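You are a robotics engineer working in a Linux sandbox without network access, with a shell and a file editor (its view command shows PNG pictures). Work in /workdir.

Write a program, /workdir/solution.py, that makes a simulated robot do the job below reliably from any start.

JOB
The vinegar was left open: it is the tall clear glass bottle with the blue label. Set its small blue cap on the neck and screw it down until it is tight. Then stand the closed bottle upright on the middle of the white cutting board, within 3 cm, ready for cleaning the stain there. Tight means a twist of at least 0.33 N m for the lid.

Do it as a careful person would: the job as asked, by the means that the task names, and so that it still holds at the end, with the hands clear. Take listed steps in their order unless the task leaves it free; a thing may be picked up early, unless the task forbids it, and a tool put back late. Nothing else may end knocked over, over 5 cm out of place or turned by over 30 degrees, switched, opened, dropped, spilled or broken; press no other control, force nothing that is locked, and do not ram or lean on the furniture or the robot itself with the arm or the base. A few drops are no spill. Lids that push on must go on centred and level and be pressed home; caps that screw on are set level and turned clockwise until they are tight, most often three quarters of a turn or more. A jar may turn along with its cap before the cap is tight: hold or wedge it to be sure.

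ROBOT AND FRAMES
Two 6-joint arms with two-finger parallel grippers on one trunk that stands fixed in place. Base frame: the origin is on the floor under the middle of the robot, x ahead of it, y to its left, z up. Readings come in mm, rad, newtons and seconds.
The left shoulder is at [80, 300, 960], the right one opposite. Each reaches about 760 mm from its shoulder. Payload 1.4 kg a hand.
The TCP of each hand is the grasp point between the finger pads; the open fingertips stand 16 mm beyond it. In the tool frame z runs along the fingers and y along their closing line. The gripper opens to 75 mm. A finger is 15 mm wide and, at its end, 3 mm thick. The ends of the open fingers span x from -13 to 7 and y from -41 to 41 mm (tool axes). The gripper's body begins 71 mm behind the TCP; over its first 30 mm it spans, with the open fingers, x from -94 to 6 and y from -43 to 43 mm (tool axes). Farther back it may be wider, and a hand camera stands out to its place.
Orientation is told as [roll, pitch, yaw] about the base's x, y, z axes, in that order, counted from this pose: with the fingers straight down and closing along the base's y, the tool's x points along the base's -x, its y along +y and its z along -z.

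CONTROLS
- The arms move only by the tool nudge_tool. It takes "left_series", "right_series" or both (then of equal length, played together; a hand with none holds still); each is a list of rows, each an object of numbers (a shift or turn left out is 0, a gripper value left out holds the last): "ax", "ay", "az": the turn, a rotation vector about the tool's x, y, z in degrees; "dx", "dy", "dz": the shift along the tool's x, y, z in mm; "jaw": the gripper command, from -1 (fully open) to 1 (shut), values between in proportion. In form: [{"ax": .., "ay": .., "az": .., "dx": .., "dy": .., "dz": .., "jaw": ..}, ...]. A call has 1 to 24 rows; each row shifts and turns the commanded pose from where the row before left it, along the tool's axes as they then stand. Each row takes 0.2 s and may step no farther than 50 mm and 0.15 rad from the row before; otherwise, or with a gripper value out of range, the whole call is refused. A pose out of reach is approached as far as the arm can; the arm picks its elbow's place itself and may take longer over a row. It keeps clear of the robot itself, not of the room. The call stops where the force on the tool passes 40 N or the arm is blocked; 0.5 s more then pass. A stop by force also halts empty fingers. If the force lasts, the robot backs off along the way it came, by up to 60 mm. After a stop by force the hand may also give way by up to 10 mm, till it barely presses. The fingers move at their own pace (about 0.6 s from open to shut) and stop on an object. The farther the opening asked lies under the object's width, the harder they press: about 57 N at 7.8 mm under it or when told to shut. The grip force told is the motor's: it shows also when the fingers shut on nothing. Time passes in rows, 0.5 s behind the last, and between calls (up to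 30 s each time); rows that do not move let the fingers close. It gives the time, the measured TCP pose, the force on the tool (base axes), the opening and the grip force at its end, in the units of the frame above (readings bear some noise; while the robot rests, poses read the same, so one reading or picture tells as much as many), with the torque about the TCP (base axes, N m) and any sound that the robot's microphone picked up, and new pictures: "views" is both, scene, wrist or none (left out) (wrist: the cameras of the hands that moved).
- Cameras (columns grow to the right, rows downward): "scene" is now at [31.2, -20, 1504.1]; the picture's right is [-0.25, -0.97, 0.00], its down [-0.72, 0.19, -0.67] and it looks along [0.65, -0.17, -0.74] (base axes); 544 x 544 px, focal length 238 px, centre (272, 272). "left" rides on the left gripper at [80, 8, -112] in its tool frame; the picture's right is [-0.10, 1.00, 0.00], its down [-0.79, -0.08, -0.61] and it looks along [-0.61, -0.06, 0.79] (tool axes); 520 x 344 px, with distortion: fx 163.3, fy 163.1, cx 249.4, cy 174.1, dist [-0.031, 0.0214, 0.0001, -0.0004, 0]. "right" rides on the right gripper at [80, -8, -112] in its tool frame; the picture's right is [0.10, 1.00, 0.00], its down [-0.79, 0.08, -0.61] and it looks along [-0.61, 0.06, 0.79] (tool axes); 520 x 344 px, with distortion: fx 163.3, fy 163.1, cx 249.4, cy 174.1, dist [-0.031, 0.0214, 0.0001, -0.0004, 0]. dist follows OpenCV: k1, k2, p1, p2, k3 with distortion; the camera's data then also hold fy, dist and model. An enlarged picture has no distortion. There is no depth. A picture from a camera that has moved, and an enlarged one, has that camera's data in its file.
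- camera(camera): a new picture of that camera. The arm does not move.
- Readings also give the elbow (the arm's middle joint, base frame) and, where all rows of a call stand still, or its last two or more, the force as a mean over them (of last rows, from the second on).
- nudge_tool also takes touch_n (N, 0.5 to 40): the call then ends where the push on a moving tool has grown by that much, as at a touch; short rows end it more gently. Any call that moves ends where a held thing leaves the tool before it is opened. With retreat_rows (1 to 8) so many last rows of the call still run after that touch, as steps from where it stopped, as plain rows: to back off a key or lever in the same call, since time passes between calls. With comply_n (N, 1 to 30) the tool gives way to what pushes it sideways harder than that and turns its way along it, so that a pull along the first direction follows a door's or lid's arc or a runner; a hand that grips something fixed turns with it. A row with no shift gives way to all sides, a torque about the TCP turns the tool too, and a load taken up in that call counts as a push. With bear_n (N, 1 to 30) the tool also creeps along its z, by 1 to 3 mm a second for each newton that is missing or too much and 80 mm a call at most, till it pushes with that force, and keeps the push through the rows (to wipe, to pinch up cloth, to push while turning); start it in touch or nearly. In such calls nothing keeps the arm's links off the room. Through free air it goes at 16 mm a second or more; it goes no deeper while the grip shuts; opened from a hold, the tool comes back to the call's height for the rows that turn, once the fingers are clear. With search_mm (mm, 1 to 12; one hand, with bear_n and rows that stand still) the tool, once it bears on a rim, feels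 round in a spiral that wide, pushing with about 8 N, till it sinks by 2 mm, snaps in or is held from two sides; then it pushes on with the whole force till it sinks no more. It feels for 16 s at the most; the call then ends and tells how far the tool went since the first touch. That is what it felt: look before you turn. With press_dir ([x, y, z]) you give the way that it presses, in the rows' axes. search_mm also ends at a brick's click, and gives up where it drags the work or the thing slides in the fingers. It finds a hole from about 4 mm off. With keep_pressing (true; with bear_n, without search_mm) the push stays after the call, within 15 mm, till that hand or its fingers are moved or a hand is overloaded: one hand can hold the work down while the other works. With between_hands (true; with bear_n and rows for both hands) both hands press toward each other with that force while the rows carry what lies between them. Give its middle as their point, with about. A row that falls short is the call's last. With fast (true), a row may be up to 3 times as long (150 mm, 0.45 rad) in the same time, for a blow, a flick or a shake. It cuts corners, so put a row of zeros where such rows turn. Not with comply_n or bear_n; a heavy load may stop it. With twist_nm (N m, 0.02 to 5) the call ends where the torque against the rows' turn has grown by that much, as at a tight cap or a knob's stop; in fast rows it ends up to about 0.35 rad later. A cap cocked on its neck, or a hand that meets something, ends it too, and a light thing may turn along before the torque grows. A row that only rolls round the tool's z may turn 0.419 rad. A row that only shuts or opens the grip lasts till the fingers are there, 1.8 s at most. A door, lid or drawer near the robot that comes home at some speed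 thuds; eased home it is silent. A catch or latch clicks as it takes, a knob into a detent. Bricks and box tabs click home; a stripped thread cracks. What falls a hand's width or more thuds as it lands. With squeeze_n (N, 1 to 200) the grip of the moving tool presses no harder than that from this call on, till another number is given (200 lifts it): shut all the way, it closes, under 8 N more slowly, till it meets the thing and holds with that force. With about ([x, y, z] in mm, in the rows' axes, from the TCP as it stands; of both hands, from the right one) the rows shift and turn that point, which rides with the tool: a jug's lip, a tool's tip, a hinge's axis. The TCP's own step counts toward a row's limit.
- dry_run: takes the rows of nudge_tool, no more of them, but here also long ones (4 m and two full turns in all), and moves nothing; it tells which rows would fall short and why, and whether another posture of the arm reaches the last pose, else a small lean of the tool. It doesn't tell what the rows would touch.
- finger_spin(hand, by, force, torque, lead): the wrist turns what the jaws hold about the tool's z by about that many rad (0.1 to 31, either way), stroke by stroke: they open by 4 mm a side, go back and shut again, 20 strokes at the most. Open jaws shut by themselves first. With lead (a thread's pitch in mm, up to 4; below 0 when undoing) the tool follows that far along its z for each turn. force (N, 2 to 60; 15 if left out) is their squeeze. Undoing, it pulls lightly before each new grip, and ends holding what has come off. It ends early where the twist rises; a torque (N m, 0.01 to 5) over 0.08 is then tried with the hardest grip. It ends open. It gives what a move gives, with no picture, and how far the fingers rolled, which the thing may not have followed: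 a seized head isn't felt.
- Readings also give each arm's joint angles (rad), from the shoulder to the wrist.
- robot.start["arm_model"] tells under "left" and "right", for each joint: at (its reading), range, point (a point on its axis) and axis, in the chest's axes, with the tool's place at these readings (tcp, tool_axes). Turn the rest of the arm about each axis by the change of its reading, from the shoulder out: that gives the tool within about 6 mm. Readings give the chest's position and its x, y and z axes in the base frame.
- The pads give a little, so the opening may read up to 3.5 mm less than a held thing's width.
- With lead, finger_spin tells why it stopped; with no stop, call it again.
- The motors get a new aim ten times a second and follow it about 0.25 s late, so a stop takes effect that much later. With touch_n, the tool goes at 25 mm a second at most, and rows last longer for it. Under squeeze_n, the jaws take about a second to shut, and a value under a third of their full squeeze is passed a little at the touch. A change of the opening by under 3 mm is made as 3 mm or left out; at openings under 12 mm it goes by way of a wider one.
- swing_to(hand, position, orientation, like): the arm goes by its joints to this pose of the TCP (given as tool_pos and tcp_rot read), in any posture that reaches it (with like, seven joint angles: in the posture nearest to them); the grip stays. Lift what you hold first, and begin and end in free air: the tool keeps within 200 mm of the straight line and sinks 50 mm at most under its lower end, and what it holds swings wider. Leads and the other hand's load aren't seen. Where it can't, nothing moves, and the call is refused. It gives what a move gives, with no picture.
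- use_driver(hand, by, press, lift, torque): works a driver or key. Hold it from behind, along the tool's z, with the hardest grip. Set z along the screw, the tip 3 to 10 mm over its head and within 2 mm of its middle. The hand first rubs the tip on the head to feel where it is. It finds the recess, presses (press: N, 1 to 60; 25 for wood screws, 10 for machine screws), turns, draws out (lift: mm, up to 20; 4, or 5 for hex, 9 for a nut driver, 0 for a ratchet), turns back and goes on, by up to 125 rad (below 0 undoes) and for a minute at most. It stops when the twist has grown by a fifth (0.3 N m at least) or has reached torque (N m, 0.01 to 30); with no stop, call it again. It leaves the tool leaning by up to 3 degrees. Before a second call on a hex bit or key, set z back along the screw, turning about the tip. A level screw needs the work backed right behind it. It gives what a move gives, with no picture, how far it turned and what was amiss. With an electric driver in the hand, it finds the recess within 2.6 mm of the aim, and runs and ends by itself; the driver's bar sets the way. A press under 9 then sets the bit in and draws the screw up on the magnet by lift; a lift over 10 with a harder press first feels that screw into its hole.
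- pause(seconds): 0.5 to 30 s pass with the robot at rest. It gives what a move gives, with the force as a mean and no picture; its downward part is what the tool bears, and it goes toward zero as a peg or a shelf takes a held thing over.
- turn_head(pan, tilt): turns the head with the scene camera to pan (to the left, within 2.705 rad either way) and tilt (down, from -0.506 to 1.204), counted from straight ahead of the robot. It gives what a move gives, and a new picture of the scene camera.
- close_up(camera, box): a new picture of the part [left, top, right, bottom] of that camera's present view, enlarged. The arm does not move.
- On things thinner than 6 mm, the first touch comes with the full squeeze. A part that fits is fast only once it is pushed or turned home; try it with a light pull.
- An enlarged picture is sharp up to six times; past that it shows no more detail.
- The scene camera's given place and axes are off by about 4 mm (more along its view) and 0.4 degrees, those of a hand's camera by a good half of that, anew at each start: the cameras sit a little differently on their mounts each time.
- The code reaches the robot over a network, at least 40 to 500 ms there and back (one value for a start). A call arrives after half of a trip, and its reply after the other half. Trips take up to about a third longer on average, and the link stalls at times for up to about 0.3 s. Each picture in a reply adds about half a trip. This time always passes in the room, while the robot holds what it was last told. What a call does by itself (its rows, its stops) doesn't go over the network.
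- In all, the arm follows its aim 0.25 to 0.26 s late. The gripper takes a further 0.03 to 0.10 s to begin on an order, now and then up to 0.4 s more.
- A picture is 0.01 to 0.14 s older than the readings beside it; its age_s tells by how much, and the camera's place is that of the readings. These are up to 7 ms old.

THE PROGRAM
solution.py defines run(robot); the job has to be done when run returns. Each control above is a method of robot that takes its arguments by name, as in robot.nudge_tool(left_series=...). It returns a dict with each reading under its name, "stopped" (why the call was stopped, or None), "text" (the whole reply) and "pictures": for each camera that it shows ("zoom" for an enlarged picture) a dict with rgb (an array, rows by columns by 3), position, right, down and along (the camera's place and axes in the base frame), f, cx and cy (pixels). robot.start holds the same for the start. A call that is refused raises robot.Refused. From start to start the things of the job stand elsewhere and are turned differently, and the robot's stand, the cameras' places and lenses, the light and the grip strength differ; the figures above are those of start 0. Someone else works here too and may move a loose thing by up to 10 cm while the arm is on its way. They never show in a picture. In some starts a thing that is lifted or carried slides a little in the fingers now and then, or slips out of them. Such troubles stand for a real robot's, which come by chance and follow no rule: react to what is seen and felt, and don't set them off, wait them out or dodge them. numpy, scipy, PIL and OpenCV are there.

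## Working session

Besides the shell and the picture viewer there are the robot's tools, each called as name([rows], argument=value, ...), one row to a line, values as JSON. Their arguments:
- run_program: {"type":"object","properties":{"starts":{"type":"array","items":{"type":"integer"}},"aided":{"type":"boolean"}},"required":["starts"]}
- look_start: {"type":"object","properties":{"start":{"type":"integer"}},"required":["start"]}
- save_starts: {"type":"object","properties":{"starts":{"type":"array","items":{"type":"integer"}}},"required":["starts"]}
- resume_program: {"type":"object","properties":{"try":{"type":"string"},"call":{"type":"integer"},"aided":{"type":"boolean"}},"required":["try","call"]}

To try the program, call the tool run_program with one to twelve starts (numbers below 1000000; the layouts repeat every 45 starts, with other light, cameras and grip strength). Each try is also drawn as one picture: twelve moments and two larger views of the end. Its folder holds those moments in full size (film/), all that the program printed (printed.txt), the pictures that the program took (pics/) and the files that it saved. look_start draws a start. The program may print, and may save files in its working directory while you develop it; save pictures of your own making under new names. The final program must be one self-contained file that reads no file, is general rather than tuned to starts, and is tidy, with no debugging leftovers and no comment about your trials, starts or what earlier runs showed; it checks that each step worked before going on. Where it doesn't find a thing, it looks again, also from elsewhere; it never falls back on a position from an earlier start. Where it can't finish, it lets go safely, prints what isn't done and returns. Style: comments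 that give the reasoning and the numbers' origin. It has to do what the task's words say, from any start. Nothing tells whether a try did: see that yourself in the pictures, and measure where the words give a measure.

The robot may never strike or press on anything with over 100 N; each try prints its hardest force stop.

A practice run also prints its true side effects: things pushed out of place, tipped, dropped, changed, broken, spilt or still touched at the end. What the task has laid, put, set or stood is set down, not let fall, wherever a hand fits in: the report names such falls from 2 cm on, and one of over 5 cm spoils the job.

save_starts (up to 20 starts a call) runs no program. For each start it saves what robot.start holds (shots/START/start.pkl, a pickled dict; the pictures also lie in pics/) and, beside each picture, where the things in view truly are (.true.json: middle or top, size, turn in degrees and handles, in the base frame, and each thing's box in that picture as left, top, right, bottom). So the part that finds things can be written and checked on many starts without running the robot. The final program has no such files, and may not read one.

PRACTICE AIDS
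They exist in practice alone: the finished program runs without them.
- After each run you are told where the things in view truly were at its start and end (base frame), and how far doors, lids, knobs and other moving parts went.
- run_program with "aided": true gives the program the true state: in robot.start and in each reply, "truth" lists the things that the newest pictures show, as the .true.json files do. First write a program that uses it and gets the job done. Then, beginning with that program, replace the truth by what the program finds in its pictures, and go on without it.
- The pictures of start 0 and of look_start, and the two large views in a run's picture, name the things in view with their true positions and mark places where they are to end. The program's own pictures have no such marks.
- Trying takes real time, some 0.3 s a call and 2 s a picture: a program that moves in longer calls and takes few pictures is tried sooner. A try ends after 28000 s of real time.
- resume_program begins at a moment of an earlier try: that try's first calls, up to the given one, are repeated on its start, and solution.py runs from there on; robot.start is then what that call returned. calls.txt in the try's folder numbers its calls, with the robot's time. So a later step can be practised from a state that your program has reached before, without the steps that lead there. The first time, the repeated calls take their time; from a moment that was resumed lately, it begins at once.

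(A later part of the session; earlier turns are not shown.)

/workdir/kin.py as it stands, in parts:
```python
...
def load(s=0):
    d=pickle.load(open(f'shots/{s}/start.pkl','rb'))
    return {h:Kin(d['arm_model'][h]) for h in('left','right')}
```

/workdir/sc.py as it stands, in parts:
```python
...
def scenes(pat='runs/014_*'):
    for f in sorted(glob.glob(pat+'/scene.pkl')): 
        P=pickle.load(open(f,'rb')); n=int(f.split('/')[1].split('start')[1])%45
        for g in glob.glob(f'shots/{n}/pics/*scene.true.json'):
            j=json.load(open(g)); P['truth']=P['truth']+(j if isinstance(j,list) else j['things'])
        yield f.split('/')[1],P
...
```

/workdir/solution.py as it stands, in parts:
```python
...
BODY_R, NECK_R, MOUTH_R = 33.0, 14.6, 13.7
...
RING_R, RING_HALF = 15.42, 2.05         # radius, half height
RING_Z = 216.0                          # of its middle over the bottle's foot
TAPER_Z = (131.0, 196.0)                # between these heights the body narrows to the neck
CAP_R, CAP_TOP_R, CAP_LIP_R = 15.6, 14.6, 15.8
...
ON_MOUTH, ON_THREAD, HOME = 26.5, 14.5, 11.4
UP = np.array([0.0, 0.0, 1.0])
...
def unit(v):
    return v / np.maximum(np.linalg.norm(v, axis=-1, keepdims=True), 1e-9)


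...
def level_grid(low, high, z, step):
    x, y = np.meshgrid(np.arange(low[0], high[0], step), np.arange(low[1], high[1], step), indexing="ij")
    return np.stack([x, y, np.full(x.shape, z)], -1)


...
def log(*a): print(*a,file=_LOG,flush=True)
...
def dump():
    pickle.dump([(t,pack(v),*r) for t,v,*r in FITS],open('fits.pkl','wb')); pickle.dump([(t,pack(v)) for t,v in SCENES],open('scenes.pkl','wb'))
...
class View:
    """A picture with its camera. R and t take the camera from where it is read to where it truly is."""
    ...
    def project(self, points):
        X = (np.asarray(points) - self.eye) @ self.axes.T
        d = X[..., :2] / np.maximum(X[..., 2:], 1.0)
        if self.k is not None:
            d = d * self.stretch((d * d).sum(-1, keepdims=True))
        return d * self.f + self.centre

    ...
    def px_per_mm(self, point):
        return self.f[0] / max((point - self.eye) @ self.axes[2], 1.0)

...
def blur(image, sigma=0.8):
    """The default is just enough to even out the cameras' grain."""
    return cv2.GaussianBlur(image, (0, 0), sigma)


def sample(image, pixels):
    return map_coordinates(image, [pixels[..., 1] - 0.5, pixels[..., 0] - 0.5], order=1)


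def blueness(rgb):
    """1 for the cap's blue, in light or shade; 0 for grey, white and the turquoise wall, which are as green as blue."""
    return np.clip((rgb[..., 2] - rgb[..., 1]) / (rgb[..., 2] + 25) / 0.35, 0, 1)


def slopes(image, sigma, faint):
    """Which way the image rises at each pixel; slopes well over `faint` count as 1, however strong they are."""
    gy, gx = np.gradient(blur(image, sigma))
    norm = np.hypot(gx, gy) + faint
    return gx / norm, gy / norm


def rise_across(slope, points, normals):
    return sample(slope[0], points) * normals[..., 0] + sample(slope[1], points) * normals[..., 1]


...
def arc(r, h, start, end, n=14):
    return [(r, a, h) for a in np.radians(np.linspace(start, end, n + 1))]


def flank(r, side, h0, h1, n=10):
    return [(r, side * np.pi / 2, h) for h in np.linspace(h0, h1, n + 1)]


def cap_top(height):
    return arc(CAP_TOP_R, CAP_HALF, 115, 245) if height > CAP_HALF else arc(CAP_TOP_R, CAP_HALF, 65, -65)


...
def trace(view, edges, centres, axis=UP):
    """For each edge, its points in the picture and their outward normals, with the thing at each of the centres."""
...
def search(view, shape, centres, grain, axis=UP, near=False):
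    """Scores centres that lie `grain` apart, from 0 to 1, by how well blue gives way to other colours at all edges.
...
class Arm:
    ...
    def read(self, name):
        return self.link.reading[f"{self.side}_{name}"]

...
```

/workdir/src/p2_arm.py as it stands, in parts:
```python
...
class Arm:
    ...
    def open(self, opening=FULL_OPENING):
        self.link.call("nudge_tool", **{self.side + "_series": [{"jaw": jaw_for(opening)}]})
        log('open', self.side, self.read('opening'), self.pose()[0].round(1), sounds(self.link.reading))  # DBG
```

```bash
        arm.calibrate()
        self.sight_bottle(arm, 32)
        heading, R, forward = way_in()
        arm.place(lookout - 80 * forward, R)
        arm.look()
        self.sight_bottle(arm, 10)
        # The open fingers pass the body with under 5 mm a side: line up with their tips 9 mm from it, then go slowly.
        arm.place(p - (BODY_R + 16 + 9) * forward, R)
        if np.linalg.norm(arm.move(p + 2 * forward, R, step=12)) > 14:
            raise Setback("the hand did not get round the bottle")
        arm.grip(BOTTLE_SQUEEZE)
        if not arm.holds(width, 8):
            raise Setback("the bottle is not between the fingers")
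        arm.relax()
        tr(self.link, 'took bottle')  # DBG
        return heading

    def carry(self, arm, shift, rise, swing):
        """Lifts the gripped bottle by `rise`, moves it by `shift` while the hand swings round it, and sets it down.
        It is glass, so it stays as low as the way allows."""
        (p, R), empty, opening = arm.pose(), arm.load, arm.read("opening")
        arm.load += 0.85 * BOTTLE_WEIGHT  # a little too little, or it would be jerked up

        def bring(point, axes, within=np.inf):
            self.lifted = arm, empty, point, axes
            for _ in range(8):
                sag = -arm.heave(point, axes)[2]
                # Rid of its load, the hand springs up by 80 mm, and the fingers close on the narrower part.
                if sag < -30 or abs(arm.read("opening") - opening) > 6:
                    raise Setback("the bottle slipped from the fingers")
                if within < np.inf:
                    arm.bear(0.6 * np.clip(sag, -15, 15))
                if abs(sag) < within:
                    return
            raise Setback("the bottle does not follow the hand")

        bring(p + 15 * UP, R, within=5)
        bring(p + rise * UP, R, within=5)
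        tr(self.link, 'lifted')  # DBG
        steps = int(np.linalg.norm(shift[:2]) / 35) + 1  # short ones, so that the height is kept right
        for share in np.arange(1, steps + 1) / steps:
            axes = turn(np.radians(share * swing) * UP) @ R
            bring(p + share * shift * [1, 1, 0] + rise * UP, axes, within=7)
        tr(self.link, 'carried')  # DBG
        for height in np.linspace(rise - shift[2], -4, 4)[1:]:
            bring(p + shift + height * UP, axes)
        tr(self.link, 'lowered')  # DBG
        self.set_down()

    def set_down(self):
        """Hands the bottle's weight over to what is under it, a quarter at a time. A bottle that is still in the
        air sinks until it stands."""
        arm, empty, goal, R = self.lifted
        p = arm.pose()[0]
        if p[2] - goal[2] > 30 or arm.read("opening") < MOUTH_R:
            # It has slipped out and stands already: open first, lest the fingers drag it over.
            arm.open()
            arm.load = empty
            arm.heave(*arm.pose())
        else:
            for load in np.linspace(arm.load, empty, 5)[1:]:
                arm.load = load
                arm.heave(p - 2 * UP, R)
            arm.relax()
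        self.lifted = None
        tr(self.link, 'set down')  # DBG

    def withdraw(self, arm):
        """Lets go, draws back along the fingers until they are clear of the bottle, and rests. A cap that is not on
        the thread would fall, so it is lifted clear and kept."""
        if arm is self.left and self.cap_lean is not None:
            p, R = arm.pose()
            arm.move(p + 35 * UP, R, step=10)
        else:
            arm.open()
        p, R = arm.pose()
        if p[0] > self.edge - 60:
            back = -unit(R[:, 2] * [1, 1, 0])
            arm.move(p + 70 * back + 8 * UP, R, step=15)
            arm.move(p + 140 * back + max(COUNTER + 140 - p[2], 8) * UP, R)
        self.rest(arm)

    def fetch(self, spot):
        """Moves the bottle along the counter by its neck, with the nearer hand."""
        ck(self, 'fetch %s' % spot)  # DBG
        # The right arm has to cross the board, so the left one is given 30 mm.
        arm = self.left if self.left.distance(self.ring) < self.right.distance(self.ring) + 30 else self.right
        # The fingertips stand 16 mm beyond the TCP, so they hold the neck even from 8 mm short.
        heading = self.take_bottle(arm, [arm.bearing(self.ring)], NECK_LEAN, NECK_Z, 2 * NECK_R, short=8)
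        # The hand flexes by 6 mm and its height is sure to 7; the cap, if it is in the way, is 18 mm high.
        crosses = self.passes_cap(spot) or self.off_board(np.linspace(self.ring, spot, 20)).min() < BODY_R + 7
        self.carry(arm, spot - self.ring, 22 + 18 * crosses, arm.bearing(spot) - heading)
        self.withdraw(arm)

    def deliver(self):
        """Stands the closed bottle on the middle of the board."""
        ck(self, 'deliver')  # DBG
        arm, goal = self.right, np.r_[self.board[0], COUNTER + BOARD[2] + RING_Z]

        def heading_at(ring):
            return arm.bearing(ring) + 10  # a little from the right, out of the head camera's way

        def reaches(ring, spare):
            heading = heading_at(ring)
            return arm.reaches(ring + (BODY_Z - RING_Z) * UP + spare * ahead(heading), grip_axes(heading, BODY_LEAN))

        if not reaches(goal, -12):
            raise Setback("the middle of the board is out of reach")
        if not reaches(self.ring, 15):
            return self.fetch(self.free_spot())
        headings = [heading_at(self.ring), arm.bearing(self.ring)]
        heading = self.take_bottle(arm, headings, BODY_LEAN, BODY_Z, 2 * BODY_R)
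        self.carry(arm, goal - self.ring, goal[2] - self.ring[2] + 24, heading_at(goal) - heading)
        self.withdraw(arm)

    # ---- the cap

    def grip_cap(self):
        self.left.grip(CAP_SQUEEZE)
        if not self.left.holds(2 * CAP_R, 3.5):
            raise Setback("the cap is not between the fingers")

    def pick_cap(self, lean):
        ck(self, 'pick')  # DBG
        arm, heading = self.left, self.cap_heading(self.ring, lean)
        if heading is None:
            raise Setback("the hand has no room to take the cap")
        (p, R), forward = cap_grip(self.cap, heading, lean), ahead(heading)
        arm.move(p - 130 * forward + 110 * UP, R, opening=CAP_OPENING)
        arm.calibrate()
        # Two looks on the way down; the lower one is from where the camera still sees over the counter's edge.
        arm.move(p - 40 * forward + 95 * UP, R)
        arm.look()
        arm.sight(cap_shape, self.cap, 32)
        arm.place(p - 5 * forward + 55 * UP, R)
        arm.look()
        arm.sight(cap_shape, self.cap, 8)
        arm.place(p + 20 * UP, R)
        if np.linalg.norm(arm.move(p, R, step=8)) > 7:
            raise Setback("the hand did not get down to the cap")
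        self.grip_cap()
        # The fingers have pushed the cap to their middle, and it lies level.
        p1, R1 = arm.pose()
        self.held, self.held_axis, self.cap_lean = R1.T @ (self.cap - p1) * [1, 0, 1], R1.T @ UP, lean
        arm.move(p + 30 * UP - 5 * forward, R, step=15)
        if not arm.holds(2 * CAP_R, 3.5):
            raise Setback("the cap slipped from the fingers")
        tr(self.link, 'picked')  # DBG

    def sight_held_cap(self, shape):
        """Sees how the cap lies in the fingers. It can slide along the pads and pitch between them, no more."""
        arm = self.left
        arm.look()
        p, R = arm.pose()
        near = p + R @ self.held
        view = arm.enlarge(box_corners(near - CAP_R - 8, near + CAP_R + 8))
        centres = near + level_grid((-8, -8), (8.1, 8.1), 0, 0.8).reshape(-1, 3) @ R.T[[0, 2, 1]]
        axes = R @ turn(np.outer(np.radians([0, -6, 6, -12, 12]), [0, 1, 0])) @ self.held_axis
        centre, axis = fit(view, shape, centres, 0.8, axes, (R * [3, 0.5, 3]).T, np.radians(5) * R.T[1:2])
        self.held, self.held_axis = R.T @ (centre - p), R.T @ axis
        log('  held', self.held, self.held_axis)  # DBG

    def cap_pose(self, centre, heading, tilt=0.0):
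        """The left hand's pose that puts the held cap's middle there, its far side raised by `tilt`."""
        R = grip_axes(heading, np.degrees(np.arctan2(-self.held_axis[0], -self.held_axis[2])) + tilt)
        return centre - R @ self.held, R

    def put_cap_aside(self):
        """Sets the held cap down left of the bottle, so near the edge that it can be taken at TURN_LEAN."""
        arm = self.left
        place = np.array([self.edge + 85, max(self.ring[1] + 130, 270), COUNTER + CAP_HALF])
        heading = arm.bearing(place)
        if arm.pose()[0][2] > COUNTER + 70:
            arm.move(*self.cap_pose(place + 100 * UP, heading))
        arm.move(*self.cap_pose(place + 25 * UP, heading), step=25)
        arm.move(*self.cap_pose(place, heading), step=8)
        arm.move(*arm.pose(), push=wrench(down=1.2))  # enough to sink 14 mm, should it still hover
        arm.relax()
        arm.open(CAP_OPENING)
        self.cap_lean = None
        p, R = arm.pose()
        arm.move(p + 50 * UP - 10 * ahead(heading), R, step=15)
        self.withdraw(arm)

    def seat_cap(self, heading):
        """Sets the held cap level on the thread.

        The cap has less play on the mouth than the hand can be aimed to. So it is hooked on: set down 4 mm short with
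        its far side raised, pushed forward until its near wall meets the neck, and only then levelled.
        """
        arm, forward, hook = self.left, ahead(heading), 8

        def at(ahead_by, height, tilt):
            return self.cap_pose(self.ring + ahead_by * forward + height * UP, heading, tilt)

        def sweep(start, end, down):
            arm.follow([at(*stage) for stage in np.linspace(start, end, 10)], push=wrench(down))

        # Up first, drawing back from the bottle, until the cap is over the mouth's height.
        p, R = arm.pose()
        if p[0] > self.edge:
            p = p - 45 * unit(R[:, 2] * [1, 1, 0])
        arm.move(np.r_[p[:2], self.ring[2] + ON_MOUTH + 24], R)
        arm.move(*at(-15, ON_MOUTH + 25, hook))
        arm.calibrate()
        self.sight_bottle(arm, 24)
        for _ in range(4):
            # Cap and ring are measured in the same look, so the camera's own error drops out.
            arm.place(*at(-4, ON_MOUTH + 10, hook))
            self.sight_held_cap(held_cap_shape)
            self.sight_bottle(arm, 6)
            arm.place(*at(-4, ON_MOUTH + 8, hook), within=1.2)
            tr(self.link, 'above')  # DBG
            # A push of 1 to 2 N outweighs the joints' friction, and is too light to twist the cap in the fingers.
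            heights, pushes = np.linspace(ON_MOUTH + 6, ON_MOUTH - 2, 6), np.linspace(0, 1, 6)
            arm.follow([at(-4, height, hook) for height in heights], push=[wrench(down) for down in pushes])
            sweep((-3.5, ON_MOUTH - 2, hook), (3.5, ON_MOUTH - 4, hook), down=1.5)
            sweep((3.5, ON_MOUTH - 4, hook), (0, ON_THREAD + 1, 0), down=2)
            self.sight_held_cap(seated_cap_shape)
            p, R = arm.pose()
            height = (p + R @ self.held - arm.measure(ring_shape, self.ring, 7)[0])[2]
            log('  seated?', '%.1f %.1f' % (height, tilt_of(R @ self.held_axis)))  # DBG
            tr(self.link, 'seated')  # DBG
            if height < ON_THREAD + 3 and tilt_of(R @ self.held_axis) < 4:
                self.cap_lean, self.seated = None, True
                return
            arm.move(p + (ON_MOUTH + 12 - height) * UP, R, step=8)
        raise Setback("the cap does not go over the neck")

    def regrip(self, centre, heading, since):
        """Swings the open hand back round the cap from the heading `since`, and takes it again."""
        arm = self.left
        # The TCP 4 mm over the cap's middle keeps the fingertips off the ring.
        self.held, self.held_axis = [grip_axes(0, TURN_LEAN).T @ v for v in ([1.0, 0, -4], UP)]
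        arm.follow([self.cap_pose(centre, h) for h in np.linspace(since, heading, 13)[1:]])
        arm.look()
        centre = arm.measure(screwed_cap_shape, centre, 8)[0]
        p, R = self.cap_pose(centre, heading)
        if np.linalg.norm(arm.pose()[0] - p) > 2.5:
            arm.place(p, R, within=2, height=2.5)
        self.grip_cap()
        p, R = arm.pose()
        self.held = R.T @ (centre - p) * [1, 0, 1]

    def twist(self):
        """Both hands feel the same twist, and their mean halves the error of either."""
        return (self.left.read("torque")[2] - self.right.read("torque")[2]) / 2

    def stroke(self, heading, last):
        """Turns the cap clockwise up to the heading `last`, or until it is tight, and opens. Gives the cap's middle,
        the heading reached and whether it is tight."""
        arm, hold = self.left, self.right.pose()
        p, R = arm.pose()
        start = p + R @ self.held
        centre, twist, most, hard_steps = start.copy(), 0.0, 0.0, 0
        while heading > last and most < TIGHT and hard_steps < 9:
            # A free cap is turned by 10 degrees between readings. A snug one gains about 0.04 N m a degree and is
            # turned by 2.5, with both arms braced against the twist.
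            snug = most > SNUG
            if snug:
                if not hard_steps:
                    arm.grip(TIGHTENING_SQUEEZE)
                hard_steps += 1
                self.right.follow([hold], push=wrench(down=2, twist=twist))
            headings = [heading - 2.5] if snug else np.linspace(heading, max(heading - 10, last), 5)[1:]
            # The light push makes the cap follow its thread.
            arm.follow([self.cap_pose(centre, h) for h in headings], push=wrench(down=2.5, twist=-twist * snug))
            heading, twist = headings[-1], self.twist()
            most = max(most, twist)
            # The aim follows where the neck holds the hand, so that no side force builds up.
            p, R = arm.pose()
            centre[:2] += (0.2 if snug else 0.6) * (p + R @ self.held - centre)[:2]
            log('  twist %.0f %.2f' % (heading, twist))  # DBG
        if hard_steps:  # both arms unwind together, or they would jolt the bottle
            for share in (0.5, 0):
                arm.follow([self.cap_pose(centre, heading + 2 * (1 - share))], push=wrench(twist=-twist * share))
                self.right.follow([hold], push=wrench(twist=twist * share))
        arm.relax()
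        arm.open(STROKE_OPENING)
        tr(self.link, 'stroke')  # DBG
        # After nine hard steps the pads are sliding, and the cap is as tight as they can make it.
        return (centre + start) / 2, heading, most >= (JUST_TIGHT if hard_steps == 9 else TIGHT)

    def take_seated_cap(self, heading):
        """Takes up a cap that is on the thread already."""
        arm, cap, R = self.left, self.ring + (ON_THREAD + HOME) / 2 * UP, grip_axes(heading, TURN_LEAN)
        arm.move(cap - 120 * ahead(heading) + 30 * UP, R, opening=STROKE_OPENING)
        arm.move(cap - 45 * ahead(heading) + 10 * UP, R)
        arm.calibrate()
        self.sight_bottle(arm, 28)
        arm.place(cap + 4 * UP, R, step=12)
        self.regrip(cap, heading, heading)

    def check_cap_home(self, near):
        """A cap that is cocked on its thread feels tight too, but stands high or aslant."""
        self.left.look()
        cap, axis = self.left.measure(cap_shape, near, 8, tilt=5)
        height = (cap - self.left.measure(ring_shape, cap - HOME * UP, 3)[0])[2]
        log('  closed?', '%.1f %.1f' % (height, tilt_of(axis)))  # DBG
        if height > (HOME + ON_THREAD) / 2 or tilt_of(axis) > 5:
            raise Setback("the cap is stuck before it is down")

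    def close(self):
        """The right hand holds the bottle from the side, and the left one screws the cap on."""
        ck(self, 'close')  # DBG
        hold = self.take_bottle(self.right, range(80, 45, -5), BODY_LEAN, BODY_Z, 2 * BODY_R)
        if self.cap is not None:
            self.pick_cap(TURN_LEAN)
        # The right gripper hides the ring unless the hands' headings are 65 degrees apart, or 88 from higher up.
        over_neck = self.ring + 24 * UP
        span = [h for h in range(-70, hold - 64, 5) if self.left.reaches(over_neck, grip_axes(h, TURN_LEAN), 0.15)]
        if len(span) < 6:
            raise Setback("the left hand cannot turn the cap there")
        first, last = span[-1], max(span[0], span[-1] - STROKE)
        log('  span', hold, first, last)  # DBG
        if self.capped:
            heading = first
            self.take_seated_cap(heading)
        else:
            heading = min(first, hold - 88)
            self.seat_cap(heading)
        ck(self, 'seated')  # DBG
        for _ in range(18):  # a turn and a quarter even with the shortest strokes
            centre, heading, tight = self.stroke(heading, last)
            if tight:
                break
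            self.regrip(centre, first, heading)
            heading = first
        else:
            raise Setback("the cap turns without getting tight")
        self.check_cap_home(centre)
        self.tight = True
        self.withdraw(self.left)
        self.withdraw(self.right)

    # ---- the whole

    def let_go(self):
        """After a setback: the bottle is set down, then the left hand draws back while the right one may still
        steady it, then the right one."""
        if not self.left.holds(2 * CAP_R, 3.5):
            self.cap_lean = None
        if self.lifted:
            attempt(self.set_down)
        for arm in (self.left, self.right):
            attempt(self.withdraw, arm)

    def undone(self):
        """What the last survey leaves to be done. The head camera's error mostly cancels between bottle and board;
        16 mm leaves half of the 30 that are allowed for the rest of it."""
        centred = self.ring is not None and np.linalg.norm(self.ring[:2] - self.board[0]) < 16
        return (["the cap is not screwed tight on the bottle"] * (not self.tight)
                + ["the bottle does not stand on the middle of the board"] * (not centred))

    def work(self):
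        setbacks = 0
        # The job is four steps at most. The rest is for setbacks, of which eight show that it cannot be done.
        for _ in range(24):
            try:
                if not self.calibrated:
                    self.calibrate()
                self.survey()
                if not self.undone():
                    print("Done: the bottle is closed tight and stands on the middle of the board.")
                    return
                self.take_next_step()
            except Setback as setback:
                print(f"Setback: {setback}.")
                log('SETBACK', setback)  # DBG
                tr(self.link, 'setback')  # DBG
                ck(self, 'setback')  # DBG
                self.let_go()
                setbacks += 1
                if setbacks == 8:
                    break
        if self.cap_lean is not None:
            attempt(self.put_cap_aside)
        print(f"Not done: {' and '.join(self.undone())}.")


def attempt(step, *arguments):
    """For the steps that get the hands free. One that is stopped is tried again from where it got to."""
    for _ in range(2):
        try:
            return step(*arguments)
        except Setback as setback:
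            print(f"Setback while letting go: {setback}.")
            log('SETBACK in let_go', setback)  # DBG


def run(robot):
    try:  # DBG
        Job(robot).work()  # DBG
    finally:  # DBG
        dump()  # DBG
#FINAL    Job(robot).work()
EOF
cat > /tmp/e.py <<'EOF'
exec(open('/tmp/ed.py').read())
sub('src/p0_head.py','''def level_grid(''','''def tilt_of(axis):
    return np.degrees(np.arccos(np.clip(axis[2], -1, 1)))


def level_grid(''')
between(S,'def find_bottle(',None,'''def find_bottle(views, may_be_capped):
    """The middle of the ring and whether the cap is on, or None."""
    found = []
    for view, low, high in views:
        for score, ring in sightings(view, ring_shape, low, high, COUNTER + RING_Z):
            found.append((score * bottle_below(view, ring), ring, False))
        if may_be_capped:
            # A closed bottle shows its ring too, so the cap is given a fifth more weight.
            for score, cap in sightings(view, screwed_cap_shape, low, high, COUNTER + RING_Z + HOME):
                ring = cap - HOME * UP
                found.append((1.2 * score * solid_blue(view, cap) * bottle_below(view, ring), ring, True))
    log('  bottle scores', [round(float(f[0]), 2) for f in found])  # DBG
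    FOUND[:] = found  # DBG
    best = max(found, key=lambda f: f[0], default=[0])
    # 0.35 is both scores at 0.6. The other blue things on the counter have no bottle's outline under them.
    return best[1:] if best[0] > 0.35 else None


def find_cap(views, ring):
    """The middle of the cap lying on the counter, or None."""
    found = []
    for view, low, high in views:
        for score, cap in sightings(view, cap_shape, low, high, COUNTER + CAP_HALF):
            # What shows where the bottle's body is, is its blue label.
            sight = np.linspace(cap, view.raised(cap, TAPER_Z[0]), 30)
            if np.linalg.norm((sight - ring)[:, :2], axis=1).min() > BODY_R + 7:
                found.append((score * solid_blue(view, cap), cap))
    log('  cap scores', [round(float(f[0]), 2) for f in found])  # DBG
    FOUND[:] = found  # DBG
    best = max(found, key=lambda f: f[0], default=[0])
    # Part of a larger blue thing, such as the mug, matches two of the four edges at best.
    return best[1] if best[0] > 0.55 else None


''')
sub(S,"# Finding the things from afar. `low` and `high` are the corners of the stretch of counter that is searched.","# Finding the things from afar. `low` and `high` are the corners of the stretch of counter that is searched in a view;\n# `views` is a list of such views, each with its corners.")
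sub('src/dbg.py',"MOVES=[]","MOVES=[]; LAST=[]; FOUND=[]; NOHEAD=False; FUZZ={}")
sub('src/dbg.py',"    MOVES.append(dict(a.rec,q=a.joints(),J=a.as_read.forward(a.joints())[2],p=p))\n","")
sub('src/dbg.py',"    pickle.dump(MOVES,open('moves.pkl','wb'))\n","")
sub('src/dbg.py',"('link','wide','rec')","('link','picture')")
sub('src/dbg.py',"def pack(v)","def fuzz(link): pass\ndef pack(v)")
EOF
python3 /tmp/e.py
cat > mk.py <<'EOF'
import sys,pickle,re
P=['src/p0_head.py','src/dbg.py','src/p1_view.py','src/p2_arm.py','src/p3_scene.py','src/p4_job.py']
if sys.argv[1:]==['final']:
    src=''.join(open(f).read() for f in P if 'dbg' not in f)
    src=''.join(l[6:] if l.startswith('#FINAL') else l for l in src.splitlines(True) if not l.rstrip().endswith('# DBG'))
else:
    src=''.join(open(f).read() for f in P)
    if len(sys.argv)==2: src+=open(sys.argv[1]).read()
    elif len(sys.argv)>2:
        b=pickle.load(open(f'runs/{sys.argv[1]}/states.pkl','rb'))[sys.argv[2]]
        body=open(sys.argv[3]).read() if len(sys.argv)>3 else 'def go(job): job.work()\n'
        src+='\nSTATE=%r\n'%b+body+'def run(robot):\n    try: go(restore(robot))\n    finally: dump()\n'
open('solution.py','w').write(src); compile(src,'s','exec')
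EOF
python3 mk.py final; awk 'length>120{print FILENAME": "FNR": "length}' solution.py; wc -l solution.py; python3 -m pyflakes solution.py 2>&1 | head; python3 mk.py
cat > scq.py <<'EOF'
# offline check of the scene detectors on the scene pictures of earlier runs
import os,pickle,glob,sys,re,json,numpy as np,time
S={}; os.makedirs('/tmp/w',exist_ok=True); os.chdir('/tmp/w'); exec(open('/workdir/solution.py').read(),S); os.chdir('/workdir'); globals().update(S)
def V_(vd): v=View.__new__(View); v.__dict__=dict(vd,rgb=vd['rgb'].astype(np.float32)); return v
for d in sorted(sum((glob.glob(f'runs/{a}_*') for a in sys.argv[1:]),[])):
    sc=pickle.load(open(d+'/scenes.pkl','rb')); L=[l for l in open(d+'/log.txt') if l.startswith('SURVEY')]
    if len(sc)!=2*len(L): print(d,'odd',len(sc),len(L)); continue
    out=[]; seated=False
    for k,l in enumerate(L):
        edge=float(l.split()[2]); ring0=np.array(re.search(r'ring \[([^\]]*)',l)[1].split(),float); c0='capped True' in l
        m=re.search(r'cap \[([^\]]*)',l); cap0=m and np.array(m[1].split(),float)
        views=[(V_(sc[2*k+i][1]),(edge-20,y0),(edge+340,y1)) for i,(y0,y1) in enumerate(((-110,380),(-600,120)))]
        f=find_bottle(views,True); F=list(FOUND)
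        if f is None: out.append('NONE'); continue
        ring,capped=f; near=[x for x in F if np.linalg.norm(x[1]-ring)<35]
        s='%s%d/%d/%d'%('C' if capped else 'R',100*max(x[0] for x in F),100*max([x[0] for x in near if x[2]!=capped]+[0]),100*max([x[0] for x in F if np.linalg.norm(x[1]-ring)>=35]+[0]))
        if capped!=c0 or np.linalg.norm(ring-ring0)>22: s+='!!!'
        cap=find_cap(views,ring); F=list(FOUND)
        s+=' c%d/%d'%(100*max([x[0] for x in F if cap0 is not None and np.linalg.norm(x[1]-cap0)<15]+[0]),100*max([x[0] for x in F if cap0 is None or np.linalg.norm(x[1]-cap0)>=15]+[0]))
        if (cap is None)!=(cap0 is None): s+='???'
        out.append(s)
    print(d[9:].ljust(10),' | '.join(out),flush=True)
EOF
(python3 scq.py 031 032 > /tmp/a.txt &  python3 scq.py 030 033 > /tmp/b.txt; wait); cat /tmp/a.txt /tmp/b.txt
```

```text
1316 solution.py
python3.13: No module named pyflakes
start16    R58/9/21 c74/26 | R51/10/21 c72/24 | C80/33/20 c0/38 | C57/23/17 c0/25
start17    R60/10/15 c75/27 | R56/12/15 c72/27 | C81/33/13 c0/26 | C62/25/16 c0/25
start18    R62/8/14 c73/24 | R54/11/14 c72/23 | C74/31/13 c0/36 | C60/22/13 c0/23
start20    R60/18/21 c72/29 | R58/15/21 c70/26 | C81/33/20 c0/26 | C80/33/21 c0/26 | C61/24/20 c0/27
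start21    R58/9/19 c74/27 | R54/12/17 c72/23 | C76/32/17 c0/37 | C54/28/20 c0/20
start22    R57/7/17 c75/23 | R57/8/18 c74/23 | R59/9/17 c74/23 | C76/34/19 c0/36 | C60/25/18!!! c0/21
start23    R57/13/21 c73/28 | C74/31/20 c0/26 | C58/22/19 c0/22
start25    R57/14/20 c73/26 | C72/33/19 c0/38 | C60/28/20 c0/26
start26    R60/11/18 c74/21 | R56/10/15 c72/6 | C68/32/15 c0/34 | C75/29/17 c0/20
start27    R68/12/21 c72/22 | R69/8/22 c72/23 | R59/12/18 c72/10 | C74/34/18 c0/37 | C39/15/17!!! c0/22
start29    R59/8/16 c72/24 | R57/11/17 c70/23 | C76/32/15 c0/25 | C62/26/14 c0/23
start30    R60/15/22 c74/27 | R58/13/20 c71/27 | C77/32/21 c0/37 | C57/24/20 c0/23
start1001  R54/11/15 c73/22 | R54/11/13 c74/22 | C65/33/13 c0/22 | C71/27/24 c0/22
start2002  R56/19/19 c73/23 | R56/12/20 c71/22 | C78/32/19 c0/34 | C80/33/19 c0/34 | C79/33/18 c0/23 | C65/27/20 c0/19
start3003  R58/23/21 c72/30 | R52/20/19 c70/29 | C78/31/22 c0/37 | C48/22/20 c0/27
start33    R53/10/19 c75/22 | R54/10/21 c71/23 | C65/31/19 c0/31 | C52/24/19 c0/21
start35    R54/5/21 c75/28 | R59/7/17 c73/28 | C79/32/17 c0/28 | C54/25/16 c0/26
runs/032_start37 odd 14 5
runs/032_start38 odd 11 5
start39    R61/15/17 c74/28 | R59/12/16 c72/29 | C76/31/16 c0/27 | C55/27/16 c0/26
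runs/032_start40 odd 10 4
start41    R64/15/20 c72/28 | R58/16/20 c70/27 | C76/32/19 c0/27 | C66/26/19 c0/29
start42    R51/12/19 c71/22 | R48/11/21 c69/21 | C53/31/21 c0/35 | C71/29/20 c0/22
start43    R55/15/26 c71/24 | C73/32/23 c0/26 | C65/24/23 c0/24
start1     R54/15/18 c73/7 | R56/31/18 c0/53 | C69/30/18 c0/37 | C61/17/19 c0/23
start11    R56/12/15 c72/21 | C68/32/14 c0/21 | C68/20/23 c0/21
start12    R62/6/19 c74/25 | R63/8/19 c73/24 | R52/10/19 c71/23 | C74/32/19 c0/36 | C53/24/19 c0/22
start14    R65/5/13 c73/26 | R56/12/14 c71/5 | C78/32/14 c0/33 | C78/31/14 c0/35 | C73/32/14 c0/35 | C65/21/15 c0/27
start15    R51/20/19 c71/24 | R50/13/21 c71/0 | C78/32/19 c0/0 | C73/28/19 c0/19
start3     R57/14/25 c71/27 | R53/13/24 c70/8 | C58/36/24 c0/38 | C72/31/24 c0/36 | C37/22/25 c0/21
start7     R61/7/19 c76/25 | R56/10/18 c74/24 | C80/32/18 c0/24 | C54/22/18 c0/23
start8     R61/15/21 c74/22 | R61/15/23 c73/23 | R58/15/21 c73/0 | C68/34/22 c0/33 | C66/35/21 c0/34 | C70/35/21 c0/34 | C70/29/20 c0/22
start101   R60/13/18 c74/23 | C80/33/17 c0/24 | C55/22/24 c0/23
start1010  R59/14/19 c72/0 | R54/14/18 c70/0 | C67/34/18 c0/0 | C62/17/17 c0/22
start1111  R62/8/16 c75/28 | R62/8/15 c75/27 | R57/8/18 c75/25 | C77/33/16 c0/34 | C69/25/19 c0/27
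start1212  R60/20/21 c73/24 | R58/17/20 c70/23 | C78/34/23 c0/36 | C68/22/23 c0/24
start202   R57/12/21 c73/22 | R55/10/19 c70/22 | C78/32/21 c0/36 | C76/33/19 c0/36 | C63/27/19 c0/19
start303   R52/13/19 c73/24 | R48/12/18 c71/24 | R54/12/18 c71/23 | C72/32/17 c0/36 | C48/19/17 c0/20
start404   R62/10/16 c76/23 | R61/11/15 c74/23 | C76/34/17 c0/33 | C68/27/14 c0/22
start505   R61/19/22 c70/25 | R55/16/22 c68/25 | R50/20/18 c68/0 | C73/34/20 c0/23 | C55/22/19 c0/22
start606   R57/10/17 c72/23 | R54/11/19 c69/5 | C65/32/14 c0/34 | C66/21/19 c0/21
start707   R58/18/24 c73/0 | R59/21/24 c70/16 | C79/34/22 c0/39 | C61/21/21 c0/23
start808   R59/9/16 c74/25 | C76/32/16 c0/35 | C70/29/16 c0/27
start909   R62/9/16 c75/25 | R55/12/18 c72/5 | R54/11/18 c71/9 | C72/30/16 c0/32 | C50/23/16 c0/19
```

```bash
cd /workdir; for s in 37 38 40; do echo == $s; grep -E "scores|score|SURVEY" runs/032_start$s/log.txt | sed 's/np.float64//g; s/array//g; s/ \+/ /g' | cut -c1-130; done; python3 - <<'EOF'
import pickle,numpy as np,cv2
ims=[]
for s,idx in ((37,(-1,)),(38,(-2,-1)),(40,(-3,))):
    Sx=pickle.load(open(f'runs/032_start{s}/scenes.pkl','rb'))
    ims+=[cv2.resize(Sx[i][1]['rgb'][:,:,::-1],(400,400)) for i in idx]
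cv2.imwrite('/tmp/m.png',np.hstack(ims))
EOF
```

```text
== 37
 bottle scores [(0.58), (0.11), (0.08), (0.07)]
 cap scores [(0.72), (0.61), (0.1), (0.21)]
 board score 0.33
SURVEY edge 518.0 board (([ 648.24, -268.92]), (0.13962634015954636)) ring [ 654. 34. 1066.] capped False cap [627. 134.5 859. ]
 bottle scores [(0.52), (0.07), (0.06), (0.06)]
 cap scores [(0.7), (0.54), (0.03), (0.1)]
 board score 0.32
SURVEY edge 518.0 board (([ 648.24, -268.92]), (0.13962634015954636)) ring [ 573. 28. 1066.] capped False cap [627. 136. 859.]
 bottle scores [(0.31), (0.14), (0.07), (0.06), (0.71), (0.11), (0.08), (0.07)]
 board score 0.32
SURVEY edge 518.0 board (([ 648.24, -268.92]), (0.13962634015954636)) ring [ 577.5 28. 1066. ] capped True cap None
 bottle scores [(0.3), (0.14), (0.06), (0.09), (0.67), (0.12), (0.1), (0.07)]
 board score 0.32
SURVEY edge 518.0 board (([ 648.24, -268.92]), (0.13962634015954636)) ring [ 577.5 7. 1066. ] capped True cap None
 bottle scores [(0.05), (0.07), (0.06), (0.05), (0.12), (0.07), (0.08), (0.05)]
 cap scores [(0.18), (0.11), (0.14), (0.0)]
 board score 0.29
 bottle scores [(0.21), (0.11), (0.11), (0.11), (0.17), (0.35), (0.27), (0.13)]
 cap scores [(0.61), (0.12), (0.09), (0.21)]
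 bottle scores [(0.08), (0.06), (0.05), (0.05), (0.11), (0.08), (0.07), (0.04)]
 bottle scores [(0.12), (0.22), (0.11), (0.08), (0.33), (0.17), (0.13), (0.11)]
 bottle scores [(0.13), (0.08), (0.11), (0.1), (0.26), (0.25), (0.22), (0.21)]
 bottle scores [(0.15), (0.16), (0.19), (0.13), (0.37), (0.35), (0.44), (0.23)]
SURVEY edge 520.0 board (([ 648.24, -268.92]), (0.13962634015954636)) ring [ 644.77 -269.52 1077. ] capped True cap None
== 38
 bottle scores [(0.59), (0.15), (0.09), (0.09)]
 cap scores [(0.76), (0.56), (0.26), (0.19)]
 board score 0.42
SURVEY edge 500.0 board (([ 631.06, -200.62]), (-0.20943951023931956)) ring [ 664.5 65.5 1066. ] capped False cap [609. 229. 859.]
 bottle scores [(0.54), (0.12), (0.05), (0.08)]
 cap scores [(0.74), (0.55), (0.24), (0.12)]
 board score 0.41
SURVEY edge 500.0 board (([ 631.06, -200.62]), (-0.20943951023931956)) ring [ 661.5 64. 1066. ] capped False cap [609. 229. 859.]
 bottle scores [(0.35), (0.07), (0.14), (0.08)]
 cap scores [(0.74), (0.52), (0.02), (0.19)]
 board score 0.41
 bottle scores [(0.29), (0.1), (0.09), (0.07)]
 bottle scores [(0.48), (0.09), (0.08), (0.09)]
SURVEY edge 500.0 board (([ 631.06, -200.62]), (-0.20943951023931956)) ring [ 600. 65.5 1066. ] capped False cap [609. 229. 859.]
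 bottle scores [(0.28), (0.16), (0.08), (0.06), (0.69), (0.15), (0.11), (0.1)]
 board score 0.40
SURVEY edge 500.0 board (([ 631.06, -200.62]), (-0.20943951023931956)) ring [ 597. 64. 1066.] capped True cap None
 bottle scores [(0.06), (0.07), (0.06), (0.06), (0.1), (0.11), (0.07), (0.09)]
 cap scores [(0.24), (0.12), (0.15), (0.0)]
 board score 0.37
 bottle scores [(0.14), (0.29), (0.1), (0.14), (0.46), (0.29), (0.18), (0.13)]
SURVEY edge 500.0 board (([ 631.06, -200.62]), (-0.20943951023931956)) ring [ 629.99 -197.6 1077. ] capped True cap None
== 40
 bottle scores [(0.54), (0.11), (0.11), (0.08)]
 cap scores [(0.72), (0.52), (0.19), (0.29)]
 board score 0.43
SURVEY edge 508.0 board (([ 661.81, -231.27]), (-0.03490658503988659)) ring [ 641. 95.5 1066. ] capped False cap [617. 238. 859.]
 bottle scores [(0.6), (0.11), (0.11), (0.07)]
 cap scores [(0.71), (0.52), (0.21), (0.03)]
 board score 0.42
SURVEY edge 508.0 board (([ 661.81, -231.27]), (-0.03490658503988659)) ring [ 597.5 85. 1066. ] capped False cap [617. 238. 859.]
 bottle scores [(0.32), (0.18), (0.1), (0.07), (0.75), (0.1), (0.12), (0.1)]
 board score 0.42
SURVEY edge 508.0 board (([ 661.81, -231.27]), (-0.03490658503988659)) ring [ 599. 83.5 1066. ] capped True cap None
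 bottle scores [(0.09), (0.06), (0.06), (0.06), (0.1), (0.14), (0.1), (0.07)]
 cap scores [(0.21), (0.15), (0.14), (0.02)]
 board score 0.38
 bottle scores [(0.1), (0.22), (0.12), (0.1), (0.3), (0.16), (0.12), (0.18)]
 cap scores [(0.59), (0.18), (0.14), (0.25)]
 bottle scores [(0.09), (0.08), (0.05), (0.05), (0.09), (0.16), (0.09), (0.06)]
 bottle scores [(0.11), (0.1), (0.09), (0.1), (0.54), (0.18), (0.1), (0.14)]
SURVEY edge 508.0 board (([ 661.81, -231.27]), (-0.03490658503988659)) ring [ 667.85 -229.91 1077. ] capped True cap None
```

View /tmp/m.png

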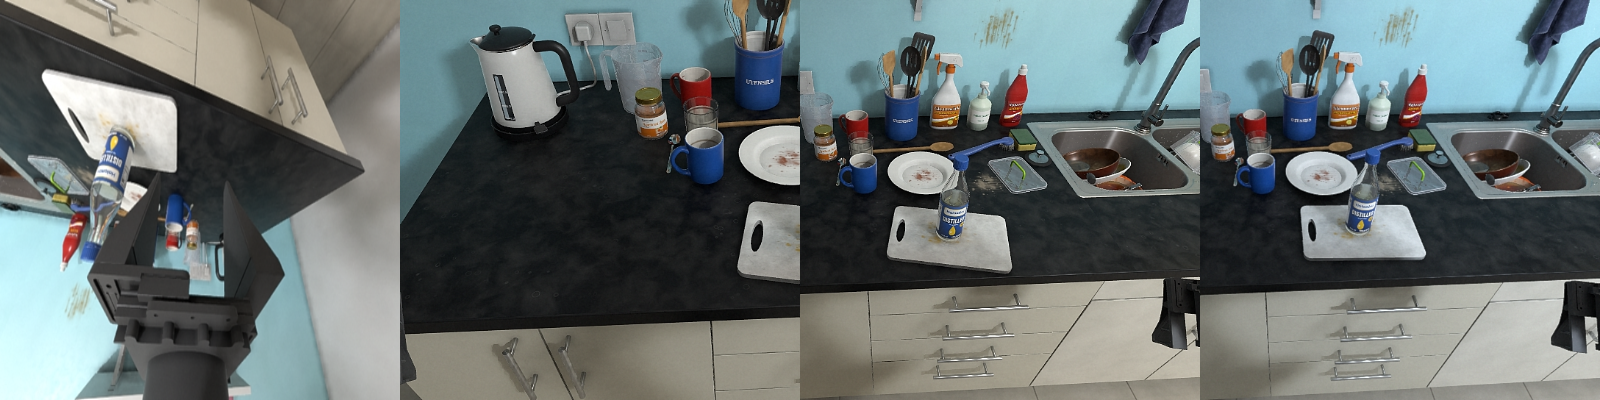

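```bash
cd /workdir; cat > scv.py <<'EOF'
import os,pickle,glob,sys,re,json,numpy as np,time
S={}; os.makedirs('/tmp/w',exist_ok=True); os.chdir('/tmp/w'); exec(open('/workdir/solution.py').read(),S); os.chdir('/workdir'); globals().update(S)
def V_(vd): v=View.__new__(View); v.__dict__=dict(vd,rgb=vd['rgb'].astype(np.float32)); return v
def cases(runs):
    for d in sorted(sum((glob.glob(f'runs/{a}_*') for a in runs),[])):
        sc=pickle.load(open(d+'/scenes.pkl','rb')); L=[l for l in open(d+'/log.txt') if l.startswith('SURVEY')]
        G=[]
        for i,(c,v) in enumerate(sc):
            if i==0 or c-sc[i-1][0]>7: G.append([])
            G[-1].append(v)
        if len(G)!=len(L): print('skip',d,len(G),len(L)); continue
        for k,(g,l) in enumerate(zip(G,L)):
            edge=float(l.split()[2]); ring0=np.array(re.search(r'ring \[([^\]]*)',l)[1].split(),float); c0='capped True' in l
            m=re.search(r'cap \[([^\]]*)',l); cap0=m and np.array(m[1].split(),float)
            yield d[9:]+':%d'%k,[(V_(g[i]),(edge-20,y0),(edge+340,y1)) for i,(y0,y1) in enumerate(((-110,380),(-600,120)))],ring0,c0,cap0
EOF
cat > /tmp/t.py <<'EOF'
import sys; sys.path.insert(0,'/workdir')
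from scv import *
def parts(view,shape,centres):
    middle=centres.mean(0); sigma=max(0.8,0.9*view.px_per_mm(middle)); rgb=blur(view.rgb)
    cue=slopes((blueness(rgb)+np.clip((rgb[...,2]-rgb[...,1])/80,0,1))/2,sigma,0.06/sigma)
    return np.array([-rise_across(cue,p,n).mean(1) for p,n in trace(view,[e[::2] for e in shape((view.eye-middle)[2])],centres)]).T
def outl(view,rings):
    slope = slopes(np.sqrt(view.rgb.mean(2) / 255), 1.5 * view.px_per_mm(rings.mean(0)), 0.006)
    steps = np.linspace(0, 2, 21)
    radii = np.interp(steps, [0, 1, 2], [BODY_R, BODY_R, 16]); heights = np.interp(steps, [0, 1, 2], [21, TAPER_Z[0], TAPER_Z[1] - 5]) - RING_Z
    edges = [[(r, side * np.pi / 2, h) for r, h in zip(radii, heights)] for side in (1, -1)]+[arc(BODY_R - 1, 3 - RING_Z, -60, 60, 8)]
    return np.array([np.abs(rise_across(slope, *e)).mean(1) for e in trace(view, edges, rings)]).T
def closed(h): return [arc(RING_R,-HOME-RING_HALF,-65,65),flank(CAP_R,1,-12,6),cap_top(h),flank(CAP_R,-1,6,-12)]
out=[]
for name,views,ring0,c0,cap0 in cases(sys.argv[2:]):
    z=ring0[2]; rec=dict(name=name,c0=c0,z=z)
    for key,shape,dz in (('R',ring_shape,0),('C',screwed_cap_shape,HOME),('K',closed,HOME)):
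        rows=[]
        for view,low,high in views:
            grid=level_grid(low,high,1066+dz,1.5).reshape(-1,3)
            grid[np.linalg.norm((grid-ring0)[:,:2],axis=1)<90,2]=z+dz
            b=blueness(blur(view.rgb))
            grid=grid[sample(b,view.project(grid+13*unit((view.eye-grid)*[1,1,0])))>0.3]
            if not len(grid): continue
            P=parts(view,shape,grid); keep=np.exp(np.log(np.maximum(P,0.15)+.05).mean(1))>0.3; grid,P=grid[keep],P[keep]
            if not len(grid): continue
            O=outl(view,grid-dz*UP)
            spots=view.project(grid)[:,None]+view.px_per_mm(grid.mean(0))*level_grid((-9,-9),(10,10),0,3)[...,:2].reshape(1,-1,2)
            B=(sample(b,spots)>0.4).mean(1)
            rows.append(np.c_[np.linalg.norm((grid-ring0)[:,:2],axis=1),B,O,P].astype(np.float32))
        rec[key]=np.vstack(rows) if rows else None
    out.append(rec)
pickle.dump(out,open(sys.argv[1],'wb'))
EOF
time (python3 /tmp/t.py /tmp/a.pkl 031 032 &  python3 /tmp/t.py /tmp/b.pkl 030 033; wait)
cat > /tmp/u.py <<'EOF'
import pickle,numpy as np
D=pickle.load(open('/tmp/a.pkl','rb'))+pickle.load(open('/tmp/b.pkl','rb')); print(len(D))
def ev(label,key,f,sel):
    T=[];F=[];Dd=[]
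    for r in D:
        X=r[key]
        if X is None: continue
        s=f(X[:,1],X[:,2:5],X[:,5:]); d=X[:,0]
        F.append((s[d>30].max(initial=0),r['name']))
        if sel(r): T.append((s[d<12].max(initial=0),r['name'])); Dd.append(d[s.argmax()])
    T.sort();F.sort()
    print(label.ljust(22),'true',' '.join('%.2f(%s)'%(a,n[5:]) for a,n in T[:4]),'med %.2f'%T[len(T)//2][0],'| false',' '.join('%.2f(%s)'%(a,n[5:]) for a,n in F[-3:]),'| maxd %.0f'%max(Dd))
g=lambda P,fl:np.exp(np.log(np.maximum(P,fl)+.05).mean(1))
for fl in (0,0.15):
  for pw in (1,2):
    ev(f'R fl{fl} o^{pw}','R',lambda B,O,P:g(P,fl)*O.mean(1)**pw,lambda r:not r['c0'])
    ev(f'C fl{fl} o^{pw}','C',lambda B,O,P:g(P,fl)*O.mean(1)**pw*B,lambda r:r['c0'])
    ev(f'K fl{fl} o^{pw}','K',lambda B,O,P:g(P,fl)*O.mean(1)**pw*B,lambda r:r['c0'])
EOF
python3 /tmp/u.py
```

```text
189
R fl0 o^1              true 0.34(38:2) 0.48(42:1) 0.49(15:0) 0.51(303:1) med 0.58 | false 0.20(505:4) 0.22(27:0) 0.23(27:1) | maxd 2
C fl0 o^1              true 0.33(40:3) 0.37(37:4) 0.39(3:4) 0.39(38:4) med 0.61 | false 0.22(16:0) 0.24(3:4) 0.28(37:4) | maxd 16
K fl0 o^1              true 0.31(40:3) 0.37(3:4) 0.40(27:4) 0.43(37:4) med 0.62 | false 0.20(3003:3) 0.20(12:4) 0.21(37:4) | maxd 14
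R fl0 o^2              true 0.29(38:2) 0.40(15:0) 0.41(42:1) 0.42(303:0) med 0.50 | false 0.10(27:1) 0.10(22:4) 0.11(1111:4) | maxd 3
C fl0 o^2              true 0.25(40:3) 0.27(37:4) 0.29(3003:3) 0.30(38:4) med 0.52 | false 0.12(16:0) 0.16(3:4) 0.19(37:4) | maxd 16
K fl0 o^2              true 0.23(40:3) 0.29(3003:3) 0.29(3:4) 0.31(23:2) med 0.53 | false 0.11(12:4) 0.12(3003:3) 0.13(37:4) | maxd 14
R fl0.15 o^1           true 0.42(38:2) 0.48(42:1) 0.49(15:0) 0.51(303:1) med 0.58 | false 0.23(14:5) 0.24(1111:4) 0.24(22:4) | maxd 2
C fl0.15 o^1           true 0.33(40:3) 0.37(37:4) 0.39(3:4) 0.39(38:4) med 0.61 | false 0.23(16:0) 0.28(37:4) 0.30(3:4) | maxd 16
K fl0.15 o^1           true 0.36(40:3) 0.37(3:4) 0.40(27:4) 0.43(37:4) med 0.62 | false 0.20(12:4) 0.23(37:4) 0.24(3:4) | maxd 14
R fl0.15 o^2           true 0.35(38:2) 0.40(15:0) 0.41(42:1) 0.42(303:0) med 0.50 | false 0.14(2002:5) 0.15(22:4) 0.15(1111:4) | maxd 3
C fl0.15 o^2           true 0.25(40:3) 0.27(37:4) 0.29(3003:3) 0.30(38:4) med 0.52 | false 0.13(27:4) 0.19(37:4) 0.20(3:4) | maxd 16
K fl0.15 o^2           true 0.27(40:3) 0.29(3003:3) 0.29(3:4) 0.31(23:2) med 0.53 | false 0.12(3003:3) 0.15(37:4) 0.15(3:4) | maxd 14
real	1m24.737s
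user	2m41.009s
sys	0m3.084s
```

```bash
cd /workdir; sed -i 's|return np.array(\[np.abs(rise_across(slope, \*e)).mean(1) for e in trace(view, edges, rings)\]).T|return np.array([(rise_across(slope,p,n)**2-rise_across(slope,p,n[...,::-1]*[1,-1])**2).mean(1) for p,n in trace(view, edges, rings)]).T|' /tmp/t.py; (python3 /tmp/t.py /tmp/a.pkl 031 032 &  python3 /tmp/t.py /tmp/b.pkl 030 033; wait); sed -i 's/O.mean(1)\*\*pw/np.maximum(O.mean(1),0)**pw/g' /tmp/u.py; python3 /tmp/u.py
```

```text
189
R fl0 o^1              true 0.30(38:2) 0.40(15:0) 0.40(42:1) 0.42(21:1) med 0.50 | false 0.08(15:2) 0.08(22:4) 0.09(1111:4) | maxd 3
C fl0 o^1              true 0.24(40:3) 0.26(3003:3) 0.27(37:4) 0.29(38:4) med 0.51 | false 0.12(16:0) 0.14(3:4) 0.17(37:4) | maxd 16
K fl0 o^1              true 0.21(40:3) 0.27(3003:3) 0.28(3:4) 0.29(23:2) med 0.52 | false 0.09(3003:3) 0.09(3:4) 0.12(37:4) | maxd 14
R fl0 o^2              true 0.22(38:2) 0.27(15:0) 0.28(21:1) 0.29(303:0) med 0.37 | false 0.02(22:4) 0.03(15:2) 0.03(1111:4) | maxd 3
C fl0 o^2              true 0.11(3003:3) 0.13(40:3) 0.13(23:2) 0.13(303:4) med 0.37 | false 0.04(16:0) 0.05(3:4) 0.07(37:4) | maxd 16
K fl0 o^2              true 0.11(40:3) 0.11(3003:3) 0.12(23:2) 0.14(33:3) med 0.37 | false 0.03(16:0) 0.04(3:4) 0.05(37:4) | maxd 14
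R fl0.15 o^1           true 0.35(38:2) 0.40(15:0) 0.40(42:1) 0.42(21:1) med 0.50 | false 0.12(15:2) 0.12(22:4) 0.13(1111:4) | maxd 3
C fl0.15 o^1           true 0.24(40:3) 0.26(3003:3) 0.27(37:4) 0.29(38:4) med 0.51 | false 0.12(16:3) 0.17(37:4) 0.18(3:4) | maxd 16
K fl0.15 o^1           true 0.24(40:3) 0.27(3003:3) 0.28(3:4) 0.29(23:2) med 0.52 | false 0.10(16:2) 0.14(37:4) 0.14(3:4) | maxd 14
R fl0.15 o^2           true 0.25(38:2) 0.27(15:0) 0.28(21:1) 0.29(303:0) med 0.37 | false 0.04(2002:2) 0.04(15:2) 0.05(1111:4) | maxd 3
C fl0.15 o^2           true 0.11(3003:3) 0.13(40:3) 0.13(23:2) 0.13(303:4) med 0.37 | false 0.05(27:4) 0.07(37:4) 0.07(3:4) | maxd 16
K fl0.15 o^2           true 0.11(3003:3) 0.12(23:2) 0.12(40:3) 0.14(33:3) med 0.37 | false 0.03(16:3) 0.05(3:4) 0.05(37:4) | maxd 14
```

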